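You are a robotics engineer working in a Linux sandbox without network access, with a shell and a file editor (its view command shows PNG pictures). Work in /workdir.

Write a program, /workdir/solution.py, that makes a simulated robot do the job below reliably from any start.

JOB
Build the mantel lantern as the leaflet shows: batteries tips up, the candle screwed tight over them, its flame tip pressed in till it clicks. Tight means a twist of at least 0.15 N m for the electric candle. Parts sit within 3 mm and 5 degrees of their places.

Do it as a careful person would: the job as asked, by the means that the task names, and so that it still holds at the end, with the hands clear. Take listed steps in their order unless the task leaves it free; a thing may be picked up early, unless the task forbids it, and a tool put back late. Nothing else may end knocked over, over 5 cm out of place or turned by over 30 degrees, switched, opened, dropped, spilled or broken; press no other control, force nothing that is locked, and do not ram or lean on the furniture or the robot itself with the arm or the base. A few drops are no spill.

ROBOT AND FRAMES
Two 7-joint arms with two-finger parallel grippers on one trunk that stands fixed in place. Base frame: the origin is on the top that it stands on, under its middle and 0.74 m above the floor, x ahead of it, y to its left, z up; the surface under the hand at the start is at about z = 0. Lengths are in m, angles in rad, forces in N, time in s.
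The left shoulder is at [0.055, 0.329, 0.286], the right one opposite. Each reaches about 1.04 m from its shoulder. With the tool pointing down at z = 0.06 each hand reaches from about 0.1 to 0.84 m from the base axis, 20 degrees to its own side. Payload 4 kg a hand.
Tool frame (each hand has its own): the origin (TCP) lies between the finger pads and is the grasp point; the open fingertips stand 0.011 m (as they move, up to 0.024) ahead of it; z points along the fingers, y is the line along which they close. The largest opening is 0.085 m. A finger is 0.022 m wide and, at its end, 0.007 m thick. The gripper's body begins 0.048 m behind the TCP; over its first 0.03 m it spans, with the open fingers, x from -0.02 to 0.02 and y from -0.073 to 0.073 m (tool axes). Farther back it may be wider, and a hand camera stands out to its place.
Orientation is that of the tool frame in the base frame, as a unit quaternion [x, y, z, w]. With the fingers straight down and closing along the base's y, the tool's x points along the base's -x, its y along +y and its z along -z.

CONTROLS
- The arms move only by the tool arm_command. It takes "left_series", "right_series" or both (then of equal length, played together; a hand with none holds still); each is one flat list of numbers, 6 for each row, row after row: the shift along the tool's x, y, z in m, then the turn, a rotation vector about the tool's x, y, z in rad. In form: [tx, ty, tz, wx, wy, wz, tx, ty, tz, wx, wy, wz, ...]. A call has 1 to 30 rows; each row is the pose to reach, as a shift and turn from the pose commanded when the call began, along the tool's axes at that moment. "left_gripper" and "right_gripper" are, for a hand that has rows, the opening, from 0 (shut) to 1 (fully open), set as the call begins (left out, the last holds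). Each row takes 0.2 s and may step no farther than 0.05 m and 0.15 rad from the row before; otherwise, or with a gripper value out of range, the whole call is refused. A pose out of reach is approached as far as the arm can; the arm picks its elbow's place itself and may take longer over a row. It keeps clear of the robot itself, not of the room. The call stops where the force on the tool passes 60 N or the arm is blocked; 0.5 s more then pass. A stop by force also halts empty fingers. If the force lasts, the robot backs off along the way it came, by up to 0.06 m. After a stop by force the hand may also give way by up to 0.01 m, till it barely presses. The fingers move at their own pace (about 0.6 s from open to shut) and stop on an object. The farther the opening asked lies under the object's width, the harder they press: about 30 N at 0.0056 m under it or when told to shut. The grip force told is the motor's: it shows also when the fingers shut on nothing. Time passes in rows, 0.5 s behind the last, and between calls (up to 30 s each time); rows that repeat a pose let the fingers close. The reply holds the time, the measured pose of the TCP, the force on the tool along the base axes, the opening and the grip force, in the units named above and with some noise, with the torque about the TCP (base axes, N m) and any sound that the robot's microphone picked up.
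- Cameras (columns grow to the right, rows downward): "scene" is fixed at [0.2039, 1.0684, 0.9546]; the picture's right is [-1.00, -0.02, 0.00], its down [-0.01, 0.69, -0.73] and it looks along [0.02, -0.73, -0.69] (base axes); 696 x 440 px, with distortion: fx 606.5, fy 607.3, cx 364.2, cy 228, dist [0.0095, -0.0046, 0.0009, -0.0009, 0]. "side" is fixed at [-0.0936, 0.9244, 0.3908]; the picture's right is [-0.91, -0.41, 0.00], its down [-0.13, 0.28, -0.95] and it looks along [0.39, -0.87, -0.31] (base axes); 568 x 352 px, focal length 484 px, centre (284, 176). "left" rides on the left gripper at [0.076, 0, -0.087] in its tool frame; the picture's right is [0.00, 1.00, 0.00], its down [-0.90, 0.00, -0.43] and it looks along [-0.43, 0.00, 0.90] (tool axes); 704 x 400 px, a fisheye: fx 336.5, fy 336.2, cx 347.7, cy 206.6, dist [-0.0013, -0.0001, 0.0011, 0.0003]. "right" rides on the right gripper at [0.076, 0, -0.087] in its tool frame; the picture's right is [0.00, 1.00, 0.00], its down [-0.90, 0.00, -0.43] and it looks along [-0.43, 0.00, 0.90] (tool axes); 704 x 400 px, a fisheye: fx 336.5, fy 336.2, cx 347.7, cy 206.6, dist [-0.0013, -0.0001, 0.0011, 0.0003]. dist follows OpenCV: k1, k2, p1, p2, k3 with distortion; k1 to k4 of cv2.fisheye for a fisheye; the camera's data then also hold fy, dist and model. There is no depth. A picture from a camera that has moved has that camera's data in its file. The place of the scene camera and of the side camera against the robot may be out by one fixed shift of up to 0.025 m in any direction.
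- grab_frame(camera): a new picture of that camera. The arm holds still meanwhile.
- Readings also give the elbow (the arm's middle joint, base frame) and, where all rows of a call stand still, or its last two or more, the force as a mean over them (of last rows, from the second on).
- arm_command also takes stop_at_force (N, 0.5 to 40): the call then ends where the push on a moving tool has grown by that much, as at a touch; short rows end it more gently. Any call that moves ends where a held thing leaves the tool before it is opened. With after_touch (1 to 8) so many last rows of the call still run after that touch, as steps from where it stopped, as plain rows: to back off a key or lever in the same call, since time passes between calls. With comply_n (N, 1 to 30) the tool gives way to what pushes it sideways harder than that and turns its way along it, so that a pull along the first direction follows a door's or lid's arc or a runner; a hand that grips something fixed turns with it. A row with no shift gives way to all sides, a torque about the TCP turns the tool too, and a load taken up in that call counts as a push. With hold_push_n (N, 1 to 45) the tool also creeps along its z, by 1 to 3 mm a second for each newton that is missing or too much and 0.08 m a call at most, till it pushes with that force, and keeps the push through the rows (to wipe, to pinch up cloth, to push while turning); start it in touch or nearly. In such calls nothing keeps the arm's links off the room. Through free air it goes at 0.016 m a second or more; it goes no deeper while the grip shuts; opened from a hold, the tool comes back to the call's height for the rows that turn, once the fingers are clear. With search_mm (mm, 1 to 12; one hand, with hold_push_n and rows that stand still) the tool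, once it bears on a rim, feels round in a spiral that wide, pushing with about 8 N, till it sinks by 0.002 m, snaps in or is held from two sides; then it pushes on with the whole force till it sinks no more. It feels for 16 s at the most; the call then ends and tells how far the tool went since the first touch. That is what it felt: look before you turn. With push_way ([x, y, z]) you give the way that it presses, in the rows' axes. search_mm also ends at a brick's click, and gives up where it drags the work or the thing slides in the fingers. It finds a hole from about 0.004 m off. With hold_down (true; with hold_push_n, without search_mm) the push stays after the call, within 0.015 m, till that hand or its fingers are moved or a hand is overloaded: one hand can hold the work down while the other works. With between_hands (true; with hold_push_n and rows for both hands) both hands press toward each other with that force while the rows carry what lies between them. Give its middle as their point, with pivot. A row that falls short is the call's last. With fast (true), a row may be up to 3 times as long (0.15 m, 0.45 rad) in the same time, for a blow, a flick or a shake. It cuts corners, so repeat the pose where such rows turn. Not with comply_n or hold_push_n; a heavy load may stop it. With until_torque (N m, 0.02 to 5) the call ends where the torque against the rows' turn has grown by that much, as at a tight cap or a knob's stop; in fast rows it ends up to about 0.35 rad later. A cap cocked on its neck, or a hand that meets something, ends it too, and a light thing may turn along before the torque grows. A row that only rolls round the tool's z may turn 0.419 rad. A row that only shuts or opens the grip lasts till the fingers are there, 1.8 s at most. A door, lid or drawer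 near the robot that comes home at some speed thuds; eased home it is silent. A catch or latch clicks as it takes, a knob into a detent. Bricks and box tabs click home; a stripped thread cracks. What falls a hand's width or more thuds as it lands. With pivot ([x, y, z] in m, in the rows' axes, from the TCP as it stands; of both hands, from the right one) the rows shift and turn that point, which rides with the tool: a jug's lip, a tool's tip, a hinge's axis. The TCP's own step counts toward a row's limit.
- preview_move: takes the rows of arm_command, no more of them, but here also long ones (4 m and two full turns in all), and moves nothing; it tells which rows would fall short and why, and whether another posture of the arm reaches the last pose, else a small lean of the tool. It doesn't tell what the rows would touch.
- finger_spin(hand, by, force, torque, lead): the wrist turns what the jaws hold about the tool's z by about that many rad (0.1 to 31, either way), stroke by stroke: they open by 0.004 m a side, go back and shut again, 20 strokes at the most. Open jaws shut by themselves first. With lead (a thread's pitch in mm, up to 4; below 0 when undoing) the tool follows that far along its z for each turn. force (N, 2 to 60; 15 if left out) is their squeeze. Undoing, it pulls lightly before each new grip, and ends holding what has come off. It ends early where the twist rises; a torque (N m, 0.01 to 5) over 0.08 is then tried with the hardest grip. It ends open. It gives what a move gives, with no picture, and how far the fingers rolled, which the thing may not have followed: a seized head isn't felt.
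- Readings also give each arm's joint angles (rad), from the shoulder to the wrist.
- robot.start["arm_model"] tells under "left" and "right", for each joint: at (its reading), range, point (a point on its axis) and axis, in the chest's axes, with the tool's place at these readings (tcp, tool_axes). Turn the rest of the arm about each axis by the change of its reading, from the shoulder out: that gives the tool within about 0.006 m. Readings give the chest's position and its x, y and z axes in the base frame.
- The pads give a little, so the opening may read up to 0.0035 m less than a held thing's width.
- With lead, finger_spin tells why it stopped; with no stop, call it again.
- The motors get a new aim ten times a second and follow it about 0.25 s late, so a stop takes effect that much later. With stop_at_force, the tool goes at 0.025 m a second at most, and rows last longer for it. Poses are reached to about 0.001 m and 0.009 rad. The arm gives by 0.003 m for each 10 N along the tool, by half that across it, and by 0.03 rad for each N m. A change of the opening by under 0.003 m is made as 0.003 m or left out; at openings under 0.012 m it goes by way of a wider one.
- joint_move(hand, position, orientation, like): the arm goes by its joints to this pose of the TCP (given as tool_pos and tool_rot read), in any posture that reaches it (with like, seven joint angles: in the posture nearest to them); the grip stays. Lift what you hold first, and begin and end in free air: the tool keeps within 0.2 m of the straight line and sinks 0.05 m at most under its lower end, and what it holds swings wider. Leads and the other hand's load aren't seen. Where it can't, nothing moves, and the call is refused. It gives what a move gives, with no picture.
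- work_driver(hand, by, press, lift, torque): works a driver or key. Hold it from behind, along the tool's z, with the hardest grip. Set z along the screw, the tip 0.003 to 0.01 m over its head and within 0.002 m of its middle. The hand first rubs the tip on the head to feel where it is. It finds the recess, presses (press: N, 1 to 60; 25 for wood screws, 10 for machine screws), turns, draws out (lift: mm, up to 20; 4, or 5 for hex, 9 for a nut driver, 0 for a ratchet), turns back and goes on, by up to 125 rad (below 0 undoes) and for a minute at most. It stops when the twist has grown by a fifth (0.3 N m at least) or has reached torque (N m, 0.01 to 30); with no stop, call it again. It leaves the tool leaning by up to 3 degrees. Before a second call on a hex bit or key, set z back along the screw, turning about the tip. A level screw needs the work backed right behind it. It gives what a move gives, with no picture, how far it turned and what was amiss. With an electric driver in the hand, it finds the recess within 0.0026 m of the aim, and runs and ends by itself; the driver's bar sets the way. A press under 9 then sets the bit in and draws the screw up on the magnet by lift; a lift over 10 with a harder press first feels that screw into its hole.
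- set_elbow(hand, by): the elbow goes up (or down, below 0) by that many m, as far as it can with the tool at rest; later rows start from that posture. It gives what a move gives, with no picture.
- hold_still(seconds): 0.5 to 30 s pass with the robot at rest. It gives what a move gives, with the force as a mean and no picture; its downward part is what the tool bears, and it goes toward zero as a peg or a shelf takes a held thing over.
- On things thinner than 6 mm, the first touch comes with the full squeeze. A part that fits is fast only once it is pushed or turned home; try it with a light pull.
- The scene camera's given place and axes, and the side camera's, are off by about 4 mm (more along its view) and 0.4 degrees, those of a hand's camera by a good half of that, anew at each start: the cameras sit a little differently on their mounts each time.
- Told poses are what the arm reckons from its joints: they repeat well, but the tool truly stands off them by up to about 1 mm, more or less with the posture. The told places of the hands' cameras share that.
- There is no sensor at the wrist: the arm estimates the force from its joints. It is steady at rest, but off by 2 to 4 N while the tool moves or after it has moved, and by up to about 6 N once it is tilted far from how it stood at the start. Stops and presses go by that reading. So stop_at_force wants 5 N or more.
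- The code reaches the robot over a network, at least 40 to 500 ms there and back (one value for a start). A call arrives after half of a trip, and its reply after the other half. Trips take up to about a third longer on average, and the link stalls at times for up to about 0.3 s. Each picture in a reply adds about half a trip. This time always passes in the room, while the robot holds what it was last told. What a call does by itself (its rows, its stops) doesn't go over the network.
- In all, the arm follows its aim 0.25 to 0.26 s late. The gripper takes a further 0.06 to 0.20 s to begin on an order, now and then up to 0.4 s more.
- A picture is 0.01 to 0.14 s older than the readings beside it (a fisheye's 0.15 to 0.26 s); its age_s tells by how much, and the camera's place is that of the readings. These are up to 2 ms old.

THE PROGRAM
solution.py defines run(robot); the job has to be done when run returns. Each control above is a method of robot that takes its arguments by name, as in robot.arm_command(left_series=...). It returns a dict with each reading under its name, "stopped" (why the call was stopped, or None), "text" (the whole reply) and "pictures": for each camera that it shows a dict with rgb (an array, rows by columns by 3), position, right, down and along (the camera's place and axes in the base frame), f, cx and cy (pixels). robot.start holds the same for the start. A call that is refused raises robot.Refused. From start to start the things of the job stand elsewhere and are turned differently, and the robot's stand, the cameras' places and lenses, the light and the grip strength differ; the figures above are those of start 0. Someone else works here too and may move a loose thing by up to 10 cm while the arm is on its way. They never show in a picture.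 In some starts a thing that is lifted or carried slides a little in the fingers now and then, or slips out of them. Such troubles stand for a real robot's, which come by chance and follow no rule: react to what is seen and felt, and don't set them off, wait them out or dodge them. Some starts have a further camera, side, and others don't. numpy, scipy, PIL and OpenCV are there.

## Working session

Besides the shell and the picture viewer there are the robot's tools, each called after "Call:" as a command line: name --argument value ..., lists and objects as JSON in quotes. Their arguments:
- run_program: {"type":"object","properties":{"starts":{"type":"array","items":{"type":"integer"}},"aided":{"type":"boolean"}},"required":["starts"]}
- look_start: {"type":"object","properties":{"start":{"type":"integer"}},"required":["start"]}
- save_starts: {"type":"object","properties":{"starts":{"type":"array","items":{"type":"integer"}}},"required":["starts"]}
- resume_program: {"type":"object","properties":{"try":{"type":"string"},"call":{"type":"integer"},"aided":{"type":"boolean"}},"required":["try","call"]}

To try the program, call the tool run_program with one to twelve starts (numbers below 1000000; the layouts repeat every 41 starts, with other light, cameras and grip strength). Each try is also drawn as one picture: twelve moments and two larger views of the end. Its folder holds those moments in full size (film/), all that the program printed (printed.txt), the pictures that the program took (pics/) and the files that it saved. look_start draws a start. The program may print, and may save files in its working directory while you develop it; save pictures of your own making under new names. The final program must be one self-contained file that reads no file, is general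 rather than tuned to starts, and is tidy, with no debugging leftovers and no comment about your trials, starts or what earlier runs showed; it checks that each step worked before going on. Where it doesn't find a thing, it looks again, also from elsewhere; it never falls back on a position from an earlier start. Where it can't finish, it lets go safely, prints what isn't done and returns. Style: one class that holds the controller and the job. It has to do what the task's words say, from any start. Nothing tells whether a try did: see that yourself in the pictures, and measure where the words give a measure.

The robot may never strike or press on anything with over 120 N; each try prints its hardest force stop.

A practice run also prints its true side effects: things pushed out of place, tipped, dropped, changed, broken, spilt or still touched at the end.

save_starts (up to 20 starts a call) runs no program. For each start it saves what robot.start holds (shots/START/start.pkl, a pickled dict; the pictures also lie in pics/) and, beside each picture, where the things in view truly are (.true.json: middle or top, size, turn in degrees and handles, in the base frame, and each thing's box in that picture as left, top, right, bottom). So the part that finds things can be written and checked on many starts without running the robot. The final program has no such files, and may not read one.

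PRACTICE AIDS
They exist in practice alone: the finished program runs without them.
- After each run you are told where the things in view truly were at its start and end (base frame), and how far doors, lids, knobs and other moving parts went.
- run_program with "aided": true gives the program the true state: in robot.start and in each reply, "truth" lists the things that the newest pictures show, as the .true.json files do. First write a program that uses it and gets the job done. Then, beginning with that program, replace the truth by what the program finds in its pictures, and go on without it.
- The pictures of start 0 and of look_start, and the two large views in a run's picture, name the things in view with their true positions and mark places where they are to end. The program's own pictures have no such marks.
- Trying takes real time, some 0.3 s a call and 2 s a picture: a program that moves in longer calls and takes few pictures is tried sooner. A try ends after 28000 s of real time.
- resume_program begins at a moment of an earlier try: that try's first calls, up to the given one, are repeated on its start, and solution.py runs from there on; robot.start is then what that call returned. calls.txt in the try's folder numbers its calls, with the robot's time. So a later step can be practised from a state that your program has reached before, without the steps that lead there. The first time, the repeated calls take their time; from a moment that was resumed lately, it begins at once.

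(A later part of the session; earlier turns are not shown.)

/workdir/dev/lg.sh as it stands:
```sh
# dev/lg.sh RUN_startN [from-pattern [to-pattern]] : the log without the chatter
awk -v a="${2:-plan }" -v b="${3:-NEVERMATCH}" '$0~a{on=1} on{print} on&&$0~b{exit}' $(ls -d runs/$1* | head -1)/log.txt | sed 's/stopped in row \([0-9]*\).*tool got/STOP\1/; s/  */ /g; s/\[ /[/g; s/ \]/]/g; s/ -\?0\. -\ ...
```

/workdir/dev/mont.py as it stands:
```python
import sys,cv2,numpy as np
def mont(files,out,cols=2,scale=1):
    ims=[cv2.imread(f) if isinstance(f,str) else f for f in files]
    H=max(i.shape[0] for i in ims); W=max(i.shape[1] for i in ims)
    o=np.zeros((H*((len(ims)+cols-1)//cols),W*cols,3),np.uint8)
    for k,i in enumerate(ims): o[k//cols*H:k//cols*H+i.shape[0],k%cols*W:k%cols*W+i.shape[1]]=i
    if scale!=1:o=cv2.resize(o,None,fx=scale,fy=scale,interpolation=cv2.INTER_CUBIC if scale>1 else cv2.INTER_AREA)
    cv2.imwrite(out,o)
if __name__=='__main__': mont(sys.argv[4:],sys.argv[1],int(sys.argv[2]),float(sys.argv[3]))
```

View /workdir/v/a.png

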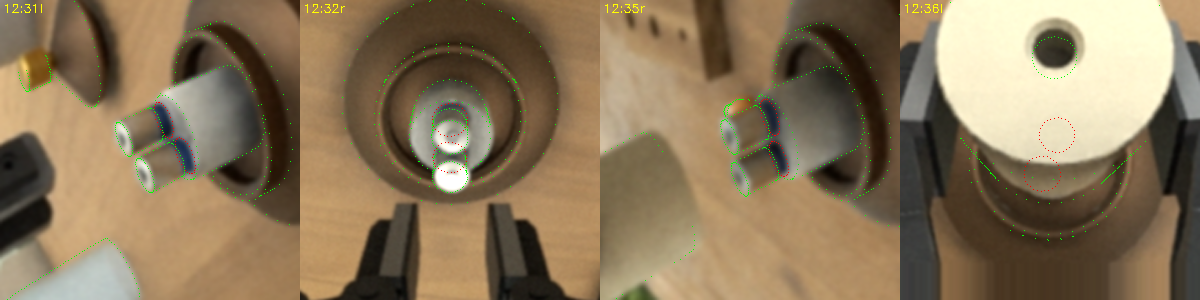

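Call:
run_program --starts '[20,21,22,23,24,25,26,27,28,29]'

```text
start 20: the program ran to its end; ended at 707 s after 376 calls; force stops 0; side effects: none; picture: runs/025_start20/film.png
truly, at the start (base frame, m): lantern foot middle [0.308, -0.161, 0.025], turned -109.0 degrees; battery middle [0.344, -0.065, 0.025], turned 94.0 degrees; battery middle [0.143, -0.149, 0.025], turned -129.0 degrees; frosted glass chimney middle [0.294, -0.41, 0.068], turned 64.0 degrees; lantern roof middle [0.216, -0.3, 0.025], turned -25.0 degrees; electric candle middle [0.146, -0.042, 0.023], turned -2.0 degrees; flame tip middle [0.211, 0.24, 0.007], turned 156.0 degrees; leaflet middle [0.549, -0.195, 0.133], turned -85.0 degrees; parts block middle [0.24, 0.035, 0.009], turned -90.0 degrees
truly, at the end (base frame, m): lantern foot middle [0.308, -0.161, 0.025], turned -111.0 degrees; battery middle [0.311, -0.153, 0.045], turned 80.0 degrees; battery middle [0.305, -0.169, 0.045], turned -99.0 degrees; frosted glass chimney middle [0.309, -0.162, 0.088], turned 117.0 degrees; lantern roof middle [0.308, -0.163, 0.171], turned -45.0 degrees; electric candle middle [0.308, -0.161, 0.058], turned 93.0 degrees; flame tip middle [0.308, -0.161, 0.107], turned 83.0 degrees; parts block middle [0.24, 0.035, 0.009], turned -90.0 degrees; leaflet middle [0.549, -0.195, 0.133], turned -85.0 degrees
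Setback: the chimney slipped out of the fingers
The lantern is built.

start 21: the program ran to its end; ended at 783 s after 393 calls; force stops 0; side effects: none; picture: runs/025_start21/film.png
truly, at the start (base frame, m): lantern foot middle [0.565, -0.038, 0.025], turned 89.0 degrees; battery middle [0.656, 0.003, 0.025], turned 73.0 degrees; battery middle [0.578, 0.204, 0.025], turned -80.0 degrees; frosted glass chimney middle [0.454, 0.173, 0.068], turned 148.0 degrees; lantern roof middle [0.385, 0.033, 0.025], turned -144.0 degrees; electric candle middle [0.76, 0.068, 0.023], turned 112.0 degrees; flame tip middle [0.66, -0.042, 0.007], turned 31.0 degrees; leaflet middle [0.511, -0.252, 0.133], turned 170.0 degrees; parts block middle [0.635, 0.06, 0.009], turned -180.0 degrees
truly, at the end (base frame, m): lantern foot middle [0.565, -0.038, 0.025], turned 87.0 degrees; battery middle [0.565, -0.046, 0.045], turned 71.0 degrees; battery middle [0.566, -0.029, 0.045], turned -106.0 degrees; frosted glass chimney middle [0.565, -0.038, 0.088], turned 140.0 degrees; lantern roof middle [0.565, -0.039, 0.171], turned -132.0 degrees; electric candle middle [0.565, -0.038, 0.058], turned 88.0 degrees; flame tip middle [0.565, -0.038, 0.107], turned -169.0 degrees; leaflet middle [0.511, -0.252, 0.133], turned 170.0 degrees; parts block middle [0.606, 0.063, 0.009], turned 174.0 degrees
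The lantern is built.

start 22: the program ran to its end; ended at 664 s after 378 calls; force stops 0; side effects: none; picture: runs/025_start22/film.png
truly, at the start (base frame, m): lantern foot middle [0.24, -0.094, 0.025], turned 32.0 degrees; battery middle [0.06, 0.145, 0.025], turned -140.0 degrees; battery middle [0.125, -0.054, 0.025], turned -104.0 degrees; frosted glass chimney middle [0.221, -0.365, 0.068], turned 61.0 degrees; lantern roof middle [0.051, -0.169, 0.025], turned -90.0 degrees; electric candle middle [0.323, 0.267, 0.023], turned -107.0 degrees; flame tip middle [0.27, 0.052, 0.007], turned 166.0 degrees; leaflet middle [0.472, -0.199, 0.133], turned -82.0 degrees
truly, at the end (base frame, m): lantern foot middle [0.24, -0.094, 0.025], turned 29.0 degrees; battery middle [0.247, -0.09, 0.045], turned -136.0 degrees; battery middle [0.232, -0.099, 0.045], turned -83.0 degrees; frosted glass chimney middle [0.24, -0.095, 0.088], turned 103.0 degrees; lantern roof middle [0.24, -0.095, 0.171], turned -71.0 degrees; electric candle middle [0.24, -0.094, 0.058], turned 49.0 degrees; flame tip middle [0.24, -0.094, 0.107], turned -59.0 degrees; leaflet middle [0.472, -0.199, 0.133], turned -82.0 degrees; parts block middle [0.19, 0.085, 0.009], turned -90.0 degrees
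The lantern is built.

start 23: the program ran to its end; ended at 1032 s after 506 calls; force stops 0; side effects: none; picture: runs/025_start23/film.png
truly, at the start (base frame, m): lantern foot middle [0.425, -0.066, 0.025], turned 68.0 degrees; battery middle [0.142, -0.023, 0.025], turned -109.0 degrees; battery middle [0.357, -0.267, 0.025], turned 23.0 degrees; frosted glass chimney middle [0.551, 0.039, 0.068], turned -161.0 degrees; lantern roof middle [0.608, -0.07, 0.025], turned -147.0 degrees; electric candle middle [0.24, 0.052, 0.023], turned 48.0 degrees; flame tip middle [0.122, -0.118, 0.007], turned -55.0 degrees; leaflet middle [0.539, 0.238, 0.133], turned 13.0 degrees; parts block middle [0.265, -0.06, 0.009], turned 0.0 degrees
truly, at the end (base frame, m): lantern foot middle [0.425, -0.066, 0.025], turned 67.0 degrees; battery middle [0.422, -0.074, 0.045], turned -22.0 degrees; battery middle [0.429, -0.059, 0.045], turned 83.0 degrees; frosted glass chimney middle [0.425, -0.067, 0.088], turned -164.0 degrees; lantern roof middle [0.425, -0.067, 0.171], turned -139.0 degrees; electric candle middle [0.425, -0.066, 0.058], turned -132.0 degrees; flame tip middle [0.425, -0.066, 0.107], turned 171.0 degrees; parts block middle [0.265, -0.06, 0.009], turned 0.0 degrees; leaflet middle [0.539, 0.238, 0.133], turned 13.0 degrees
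Setback: the battery 1 did not go into its seat
The lantern is built.

start 24: the program ran to its end; ended at 684 s after 406 calls; force stops 0; side effects: none; picture: runs/025_start24/film.png
truly, at the start (base frame, m): lantern foot middle [0.484, -0.096, 0.025], turned -98.0 degrees; battery middle [0.169, -0.018, 0.025], turned 63.0 degrees; battery middle [0.425, 0.026, 0.025], turned -58.0 degrees; frosted glass chimney middle [0.64, 0.006, 0.068], turned 58.0 degrees; lantern roof middle [0.61, -0.222, 0.025], turned 77.0 degrees; electric candle middle [0.072, -0.119, 0.023], turned 39.0 degrees; flame tip middle [0.117, 0.016, 0.007], turned -169.0 degrees; leaflet middle [0.568, 0.197, 0.133], turned 9.0 degrees; parts block middle [0.265, -0.06, 0.009], turned 0.0 degrees
truly, at the end (base frame, m): lantern foot middle [0.484, -0.096, 0.025], turned -99.0 degrees; battery middle [0.483, -0.105, 0.045], turned 3.0 degrees; battery middle [0.486, -0.088, 0.045], turned -74.0 degrees; frosted glass chimney middle [0.484, -0.096, 0.088], turned 47.0 degrees; lantern roof middle [0.484, -0.096, 0.171], turned 99.0 degrees; electric candle middle [0.484, -0.096, 0.058], turned -142.0 degrees; flame tip middle [0.484, -0.096, 0.107], turned -112.0 degrees; parts block middle [0.265, -0.06, 0.009], turned 0.0 degrees; leaflet middle [0.568, 0.197, 0.133], turned 9.0 degrees
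Setback: the roof slipped out of the fingers
The lantern is built.

start 25: the program ran to its end; ended at 700 s after 412 calls; force stops 0; side effects: none; picture: runs/025_start25/film.png
truly, at the start (base frame, m): lantern foot middle [0.599, 0.059, 0.025], turned -174.0 degrees; battery middle [0.442, -0.06, 0.025], turned -103.0 degrees; battery middle [0.376, -0.041, 0.025], turned 170.0 degrees; frosted glass chimney middle [0.758, -0.065, 0.068], turned 18.0 degrees; lantern roof middle [0.534, -0.074, 0.025], turned 116.0 degrees; electric candle middle [0.328, 0.023, 0.023], turned 86.0 degrees; flame tip middle [0.615, -0.162, 0.007], turned 177.0 degrees; leaflet middle [0.468, 0.277, 0.133], turned 9.0 degrees; parts block middle [0.265, -0.06, 0.009], turned 0.0 degrees
truly, at the end (base frame, m): lantern foot middle [0.599, 0.058, 0.025], turned -177.0 degrees; battery middle [0.591, 0.057, 0.045], turned -86.0 degrees; battery middle [0.607, 0.058, 0.045], turned -173.0 degrees; frosted glass chimney middle [0.6, 0.058, 0.088], turned 33.0 degrees; lantern roof middle [0.601, 0.058, 0.171], turned 128.0 degrees; electric candle middle [0.599, 0.058, 0.058], turned -171.0 degrees; flame tip middle [0.599, 0.058, 0.107], turned -92.0 degrees; leaflet middle [0.468, 0.277, 0.133], turned 9.0 degrees; parts block middle [0.265, -0.06, 0.009], turned 0.0 degrees
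Setback: the flame is not where it was
Setback: the chimney does not stand in its seat
The lantern is built.

start 26: the program ran to its end; ended at 655 s after 396 calls; force stops 0; side effects: none; picture: runs/025_start26/film.png
truly, at the start (base frame, m): lantern foot middle [0.399, -0.022, 0.025], turned -140.0 degrees; battery middle [0.51, -0.026, 0.025], turned 64.0 degrees; battery middle [0.502, 0.073, 0.025], turned 4.0 degrees; frosted glass chimney middle [0.107, 0.02, 0.068], turned 43.0 degrees; lantern roof middle [0.25, 0.031, 0.025], turned -157.0 degrees; electric candle middle [0.75, 0.108, 0.023], turned -87.0 degrees; flame tip middle [0.789, -0.023, 0.007], turned 53.0 degrees; leaflet middle [0.461, -0.275, 0.133], turned 175.0 degrees; parts block middle [0.635, 0.06, 0.009], turned 180.0 degrees
truly, at the end (base frame, m): lantern foot middle [0.399, -0.021, 0.025], turned -142.0 degrees; battery middle [0.392, -0.027, 0.045], turned 79.0 degrees; battery middle [0.406, -0.017, 0.045], turned -13.0 degrees; frosted glass chimney middle [0.4, -0.021, 0.088], turned -1.0 degrees; lantern roof middle [0.4, -0.02, 0.171], turned -176.0 degrees; electric candle middle [0.399, -0.021, 0.058], turned 35.0 degrees; flame tip middle [0.399, -0.021, 0.107], turned -139.0 degrees; parts block middle [0.635, 0.06, 0.009], turned 180.0 degrees; leaflet middle [0.461, -0.275, 0.133], turned 175.0 degrees
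Setback: the chimney does not stand in its seat
The lantern is built.

start 27: the program ran to its end; ended at 673 s after 424 calls; force stops 0; side effects: none; picture: runs/025_start27/film.png
truly, at the start (base frame, m): lantern foot middle [0.637, -0.168, 0.025], turned -87.0 degrees; battery middle [0.19, 0.014, 0.025], turned 62.0 degrees; battery middle [0.571, -0.07, 0.025], turned -46.0 degrees; frosted glass chimney middle [0.849, -0.109, 0.068], turned -112.0 degrees; lantern roof middle [0.577, 0.008, 0.025], turned 149.0 degrees; electric candle middle [0.255, 0.067, 0.023], turned 68.0 degrees; flame tip middle [0.468, -0.141, 0.007], turned -116.0 degrees; leaflet middle [0.497, 0.281, 0.133], turned -6.0 degrees; parts block middle [0.265, -0.06, 0.009], turned 0.0 degrees
truly, at the end (base frame, m): lantern foot middle [0.578, -0.176, 0.025], turned -91.0 degrees; battery middle [0.578, -0.168, 0.045], turned 1.0 degrees; battery middle [0.578, -0.185, 0.045], turned -39.0 degrees; frosted glass chimney middle [0.579, -0.177, 0.088], turned -112.0 degrees; lantern roof middle [0.578, -0.177, 0.171], turned 131.0 degrees; electric candle middle [0.578, -0.176, 0.058], turned 83.0 degrees; flame tip middle [0.578, -0.176, 0.107], turned -101.0 degrees; parts block middle [0.265, -0.06, 0.009], turned 0.0 degrees; leaflet middle [0.497, 0.281, 0.133], turned -6.0 degrees
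Setback: the views of the foot do not agree
The lantern is built.

start 28: the program ran to its end; ended at 1531 s after 992 calls; force stops 0; side effects: none; picture: runs/025_start28/film.png
truly, at the start (base frame, m): lantern foot middle [0.218, -0.345, 0.025], turned 103.0 degrees; battery middle [0.119, 0.168, 0.025], turned -73.0 degrees; battery middle [0.408, 0.264, 0.025], turned -66.0 degrees; frosted glass chimney middle [0.36, -0.258, 0.068], turned 1.0 degrees; lantern roof middle [0.233, -0.122, 0.025], turned 0.0 degrees; electric candle middle [0.028, 0.117, 0.023], turned 144.0 degrees; flame tip middle [0.265, -0.219, 0.007], turned -70.0 degrees; parts block middle [0.24, 0.035, 0.009], turned -90.0 degrees; leaflet middle [0.562, -0.267, 0.133], turned -101.0 degrees
truly, at the end (base frame, m): lantern foot middle [0.218, -0.346, 0.025], turned 96.0 degrees; battery middle [0.219, -0.354, 0.045], turned -130.0 degrees; battery middle [0.217, -0.338, 0.045], turned -129.0 degrees; frosted glass chimney middle [0.219, -0.347, 0.088], turned -59.0 degrees; lantern roof middle [0.219, -0.347, 0.171], turned -60.0 degrees; electric candle middle [0.218, -0.346, 0.058], turned -47.0 degrees; flame tip middle [0.218, -0.346, 0.107], turned 79.0 degrees; parts block middle [0.24, 0.035, 0.009], turned -90.0 degrees; leaflet middle [0.562, -0.267, 0.133], turned -101.0 degrees
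Setback: the battery 2 did not go into its seat
Setback: the candle did not go into its seat
Setback: the candle did not go into its seat
Setback: the candle did not go into its seat
The lantern is built.

start 29: the program ran to its end; ended at 693 s after 404 calls; force stops 0; side effects: none; picture: runs/025_start29/film.png
truly, at the start (base frame, m): lantern foot middle [0.473, 0.101, 0.025], turned -175.0 degrees; battery middle [0.504, -0.002, 0.025], turned -68.0 degrees; battery middle [0.556, -0.039, 0.025], turned -166.0 degrees; frosted glass chimney middle [0.183, -0.007, 0.068], turned 4.0 degrees; lantern roof middle [0.284, 0.073, 0.025], turned -87.0 degrees; electric candle middle [0.761, 0.145, 0.023], turned 121.0 degrees; flame tip middle [0.703, -0.013, 0.007], turned 113.0 degrees; leaflet middle [0.455, -0.234, 0.133], turned 166.0 degrees; parts block middle [0.635, 0.06, 0.009], turned 180.0 degrees
truly, at the end (base frame, m): lantern foot middle [0.474, 0.102, 0.025], turned -178.0 degrees; battery middle [0.482, 0.103, 0.045], turned -59.0 degrees; battery middle [0.465, 0.101, 0.045], turned -101.0 degrees; frosted glass chimney middle [0.473, 0.102, 0.088], turned -26.0 degrees; lantern roof middle [0.474, 0.102, 0.171], turned -104.0 degrees; electric candle middle [0.474, 0.102, 0.058], turned 54.0 degrees; flame tip middle [0.474, 0.102, 0.107], turned -51.0 degrees; parts block middle [0.635, 0.09, 0.009], turned -180.0 degrees; leaflet middle [0.455, -0.234, 0.133], turned 166.0 degrees
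Setback: the flame is not where it was
Setback: the flame is not where it was
The lantern is built.
```

```bash
cd /workdir && sh dev/lg.sh 025_start23 "calibrated left" "inspect battery 1" | grep -v "register\|^\[[0-9]*\] refit\|v[0-9]* *$" | sed 's/^\(v[0-9]* \)*//' | cut -c1-150 | awk 'NR<22 || /Setback|bores|calibrated|inspect/' | head -34
```

```text
[90] calibrated left [-.0002 .0014 .0065 -.0014 .0022 .0007] [.426 -.066 .0001] [.7254 .703 .7156 .6595 .7009]
[90] bores 68.5
[125] calibrated right [-.0002 -.0009 .0091 -.0017 .0004 .0003] [.4252 -.0652 .0001] [.6573 .664 .6405 .6367 .6561]
[125] bores 68.5
[125] plan battery 1 2.7102 right [.5 . -.866] [-.5 -.866 .]
[136] refit battery 1 [.3571 -.2672 -.] .828 .2169
[140] refit battery 1 [.3571 -.2668 -.] .8046 .2099
[144] grasp [.0003 -.0007 -.0001]
[156] watcher left [.2286 .132 .353] 3.3246 .1089 -.9976 .0836
[159] measure battery 1 [.0003 -.0004 -.0004] [.5045 .0014 -.8634] .7378 .717 [.4249 -.0657 -.0002] .6965
[168] lower battery 1 .0535 [.4286 -.0589 .054] None [.8 1.4 1.]
[172] measure battery 1 [-.0017 -. -.001] [.5379 .0011 -.843] .7401 .7221 [.4248 -.0656 -.0001] .675
[179] lower battery 1 .0425 [.4275 -.0576 .0493] STOP9 [1.7 .5 2.5]
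[205] watcher left [. .2442 .2286] 8.0454 .0428 -.8662 .3032
[208] measure battery 1 [-.0003 -.0001 -.0001] [.5494 .0008 -.8355] .7341 .6969 [.4251 -.0657 -.0001] .6902
[217] lower battery 1 .0425 [.4275 -.0577 .0489] STOP7 [.3 . 3.1]
[236] watcher left [.1912 .0512 .2796] 3.8339 .0676 .9663 .0281
[239] measure battery 1 [-. . .0001] [.5447 .0001 -.8386] .7322 .7278 [.4249 -.0655 -.0001] .6939
[248] lower battery 1 .0425 [.4278 -.0567 .0489] STOP8 [.1 .4 3.6]
[264] watcher left [.0632 .2358 .2289] 6.8215 .0861 -.8665 .3346
[267] measure battery 1 [.0002 -.0002 .0002] [.5451 .0032 -.8383] .7355 .7358 [.4249 -.0655 -.0001] .6887
[419] Setback: the battery 1 did not go into its seat
[456] calibrated left [-.0002 .0015 .0067 -.0012 .0015 .0005] [.4258 -.0659 .] [.7058 .7166 .6625 .6811 .7023]
[456] bores 68.0
[505] inspect battery 1 [.0006 -.0013 -.0009] [-.0065 .007 1.] .7782 .7792
```

```bash
cd /workdir && sh dev/lg.sh 025_start28 "plan candle" "Setback" | grep -v "^\[[0-9]*\] refit" | cut -c1-150 | head -42
```

```text
[468] plan candle 1.6184 right [.9063 . -.4226] [-.1798 -.2513 -.9511]
v68 [491] refit candle [-.0013 .138 .0228 .8083 -.5887 .] .7203 1.0076
v69 [493] refit candle [-.0017 .1384 .0228 .8072 -.5902 .] .6748 .96
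[497] grasp [.0001 .0005 .0009]
[520] watcher left [.1382 .2393 .1708] 2.837 .1907 .866 .0
v70 v71 [522] register foot left [-.0007 -.0015 .] .7088 228
[522] register foot right [.0001 .0001 -.] .6873 33
[522] measure candle [-.0022 .0002 .0009] [.908 -.0064 -.4189] .692 .6949 [.2178 -.3453 .0004] .7073
[528] lower candle .0535 [.2176 -.345 .0532] None [.2 1.1 -.8]
v72 v73 [530] register foot left [-.0008 -.0013 -.0002] .7092 206
[530] register foot right [-.0002 .0004 -.0004] .7161 12
[530] measure candle [-.0003 .0001 .0001] [.9087 -.0067 -.4175] .7319 .7318 [.2177 -.3452 .0002] .7112
[535] lower candle .0425 [.2179 -.3455 .0429] None [1.8 1.6 -.8]
[537] lower candle .021 [.2176 -.3453 .0386] STOP4 [1.3 -.2 .3]
v74 [544] watcher left [-.1726 .1726 .23] 2.8649 .2123 -.9657 .0
v75 v76 [546] register foot left [-.0007 -.0013 -.] .7082 201
[546] register foot left [.0008 -.0002 -.0004] .6859 198
[546] register foot right [-.0001 .0003 -.0002] .7072 10
[546] measure candle [-.0004 -. -.0002] [.9093 -.0057 -.4161] .7453 .7453 [.2178 -.3453 .0002] .7026
[553] lower candle .0425 [.2184 -.3451 .0425] None [1.1 -.4 .]
[555] lower candle .021 [.2182 -.3453 .0385] STOP5 [-.2 .9 .3]
v77 [562] watcher left [.1382 .2393 .1726] 2.5656 .1952 .9661 .0
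v78 v79 [565] register foot left [.0007 -.0001 -.0004] .6824 199
[565] register foot left [-.0009 -.0011 -.] .7127 205
[565] register foot right [. . -.0002] .0 10
[565] measure candle [.0001 . .0002] [.9086 -.006 -.4175] .7469 .7466 [.2178 -.3455 .0002] .7024
[573] lower candle .0425 [.2175 -.346 .0427] None [.7 2.6 .4]
[574] lower candle .021 [.2179 -.3456 .0386] STOP5 [.2 .9 -.7]
v80 [582] watcher left [-.1726 .1726 .23] 2.8702 .2137 -.9654 .0
v81 v82 [584] register foot left [-.001 -.001 -.0001] .7184 209
[584] register foot left [.0007 -.0002 -.0003] .68 198
[584] register foot right [. . -.0002] .0 7
[584] measure candle [.0002 . -.0002] [.9089 -.0069 -.4168] .7592 .7592 [.2178 -.3457 .0001] .7003
[592] lower candle .0425 [.2179 -.3453 .0426] None [1.7 -.2 .9]
[593] lower candle .021 [.2179 -.3452 .0385] STOP5 [1.5 -1.3 -.5]
v83 [601] watcher left [.1382 .2393 .1724] 2.5741 .1947 .9656 .0
v84 v85 [603] register foot left [.0007 -.0001 -.0002] .6808 197
[603] register foot left [-.0007 -.001 -.0001] .7007 205
[603] register foot right [-.0005 .0009 -.] .691 9
[603] measure candle [.0001 -.0001 .0002] [.9081 -.0055 -.4188] .7474 .7475 [.2179 -.3454 .0002] .6943
[611] lower candle .0425 [.2171 -.3457 .0422] None [-1.1 -.2 -1.1]
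[612] lower candle .021 [.2171 -.3455 .0386] STOP5 [1.6 . .4]
```

```bash
cd /workdir && sh dev/lg.sh 025_start28 "plan battery 2" | grep "lower\|Setback\|plan\|inspect [bc]" | sed 's/^\(v[0-9]* \)*//' | awk '/lower/{if($3=="battery"){h=$8}else{h=$7}; printf "%s ",h; next}{print ""; print substr($0,1,110)}' | head -24; grep -n "\] view" runs/025_start23/log.txt | sed -n '19,26p' | tr '\n' ' '; python3 dev/zv.py 300 4 0.055 0.08 025_start23:21,22,24,25 025_start28:72,73,75,76 2>&1 | tail -2
```

```text
[177] plan battery 2 4.1789 right [.7071 . -.7071] [-.9135 .4067 .]
.053] .0435] .0433] .0431] .043] .0432] .0432] .0431] .0429] .0425] .0424] .0425] .04] .0418] .0352] 
[372] Setback: the battery 2 did not go into its seat
.0534] .042] .0262] .0429] .0256] 
[468] inspect battery 2 [.0006 .0005 -.0008] [-.0011 -.0017 1.] .6923 .7113

[468] plan candle 1.6184 right [.9063 . -.4226] [-.1798 -.2513 -.9511]
.0532] .0429] .0386] .0425] .0385] .0427] .0386] .0426] .0385] .0422] .0386] .043] .0386] .0426] .0385] .0428] .0383] .0424] .0384] 
[691] Setback: the candle did not go into its seat
.0533] .0428] .0384] .0432] .0386] .0435] .0383] .0427] .0385] .0423] .0386] .0427] .0385] .0426] .0384] .0487] .0419] .0385] 
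[869] Setback: the candle did not go into its seat
.0538] .0499] .0427] .0385] .0432] .0381] .0423] .0383] .0429] .0384] .0426] .0384] .0429] .0383] .0429] .0384] 
[1035] Setback: the candle did not go into its seat
.0534] .0429] .0388] .0424] .0387] .0432] .0382] .0424] .0388] .0429] .0383] .0429] .038] .0484] .0424] .0232] 
[1202] inspect candle [.0001 -.0001 -.0009] [-.0048 .002 1.] .8023 .8022

[1236] inspect candle [.0002 . -.0011] [-.0079 -.0011 1.] .7384 .7387

[1305] inspect candle [-.0002 -.0004 -.0046] [.0003 .0037 1.] .7327 .733

[1305] plan flame 5.285 left [.9976 . -.0698] [-. -. -1.]
.1001] .089] 
[1405] plan chimney 2.0164 right [-.2588 . -.9659] [.5 .866 .]
45:[157] view 19 left 46:[159] view 20 right 51:[170] view 21 left 52:[172] view 22 right 57:[182] view 23 left 59:[206] view 24 left 60:[208] view 25 right 66:[220] view 26 left 
```

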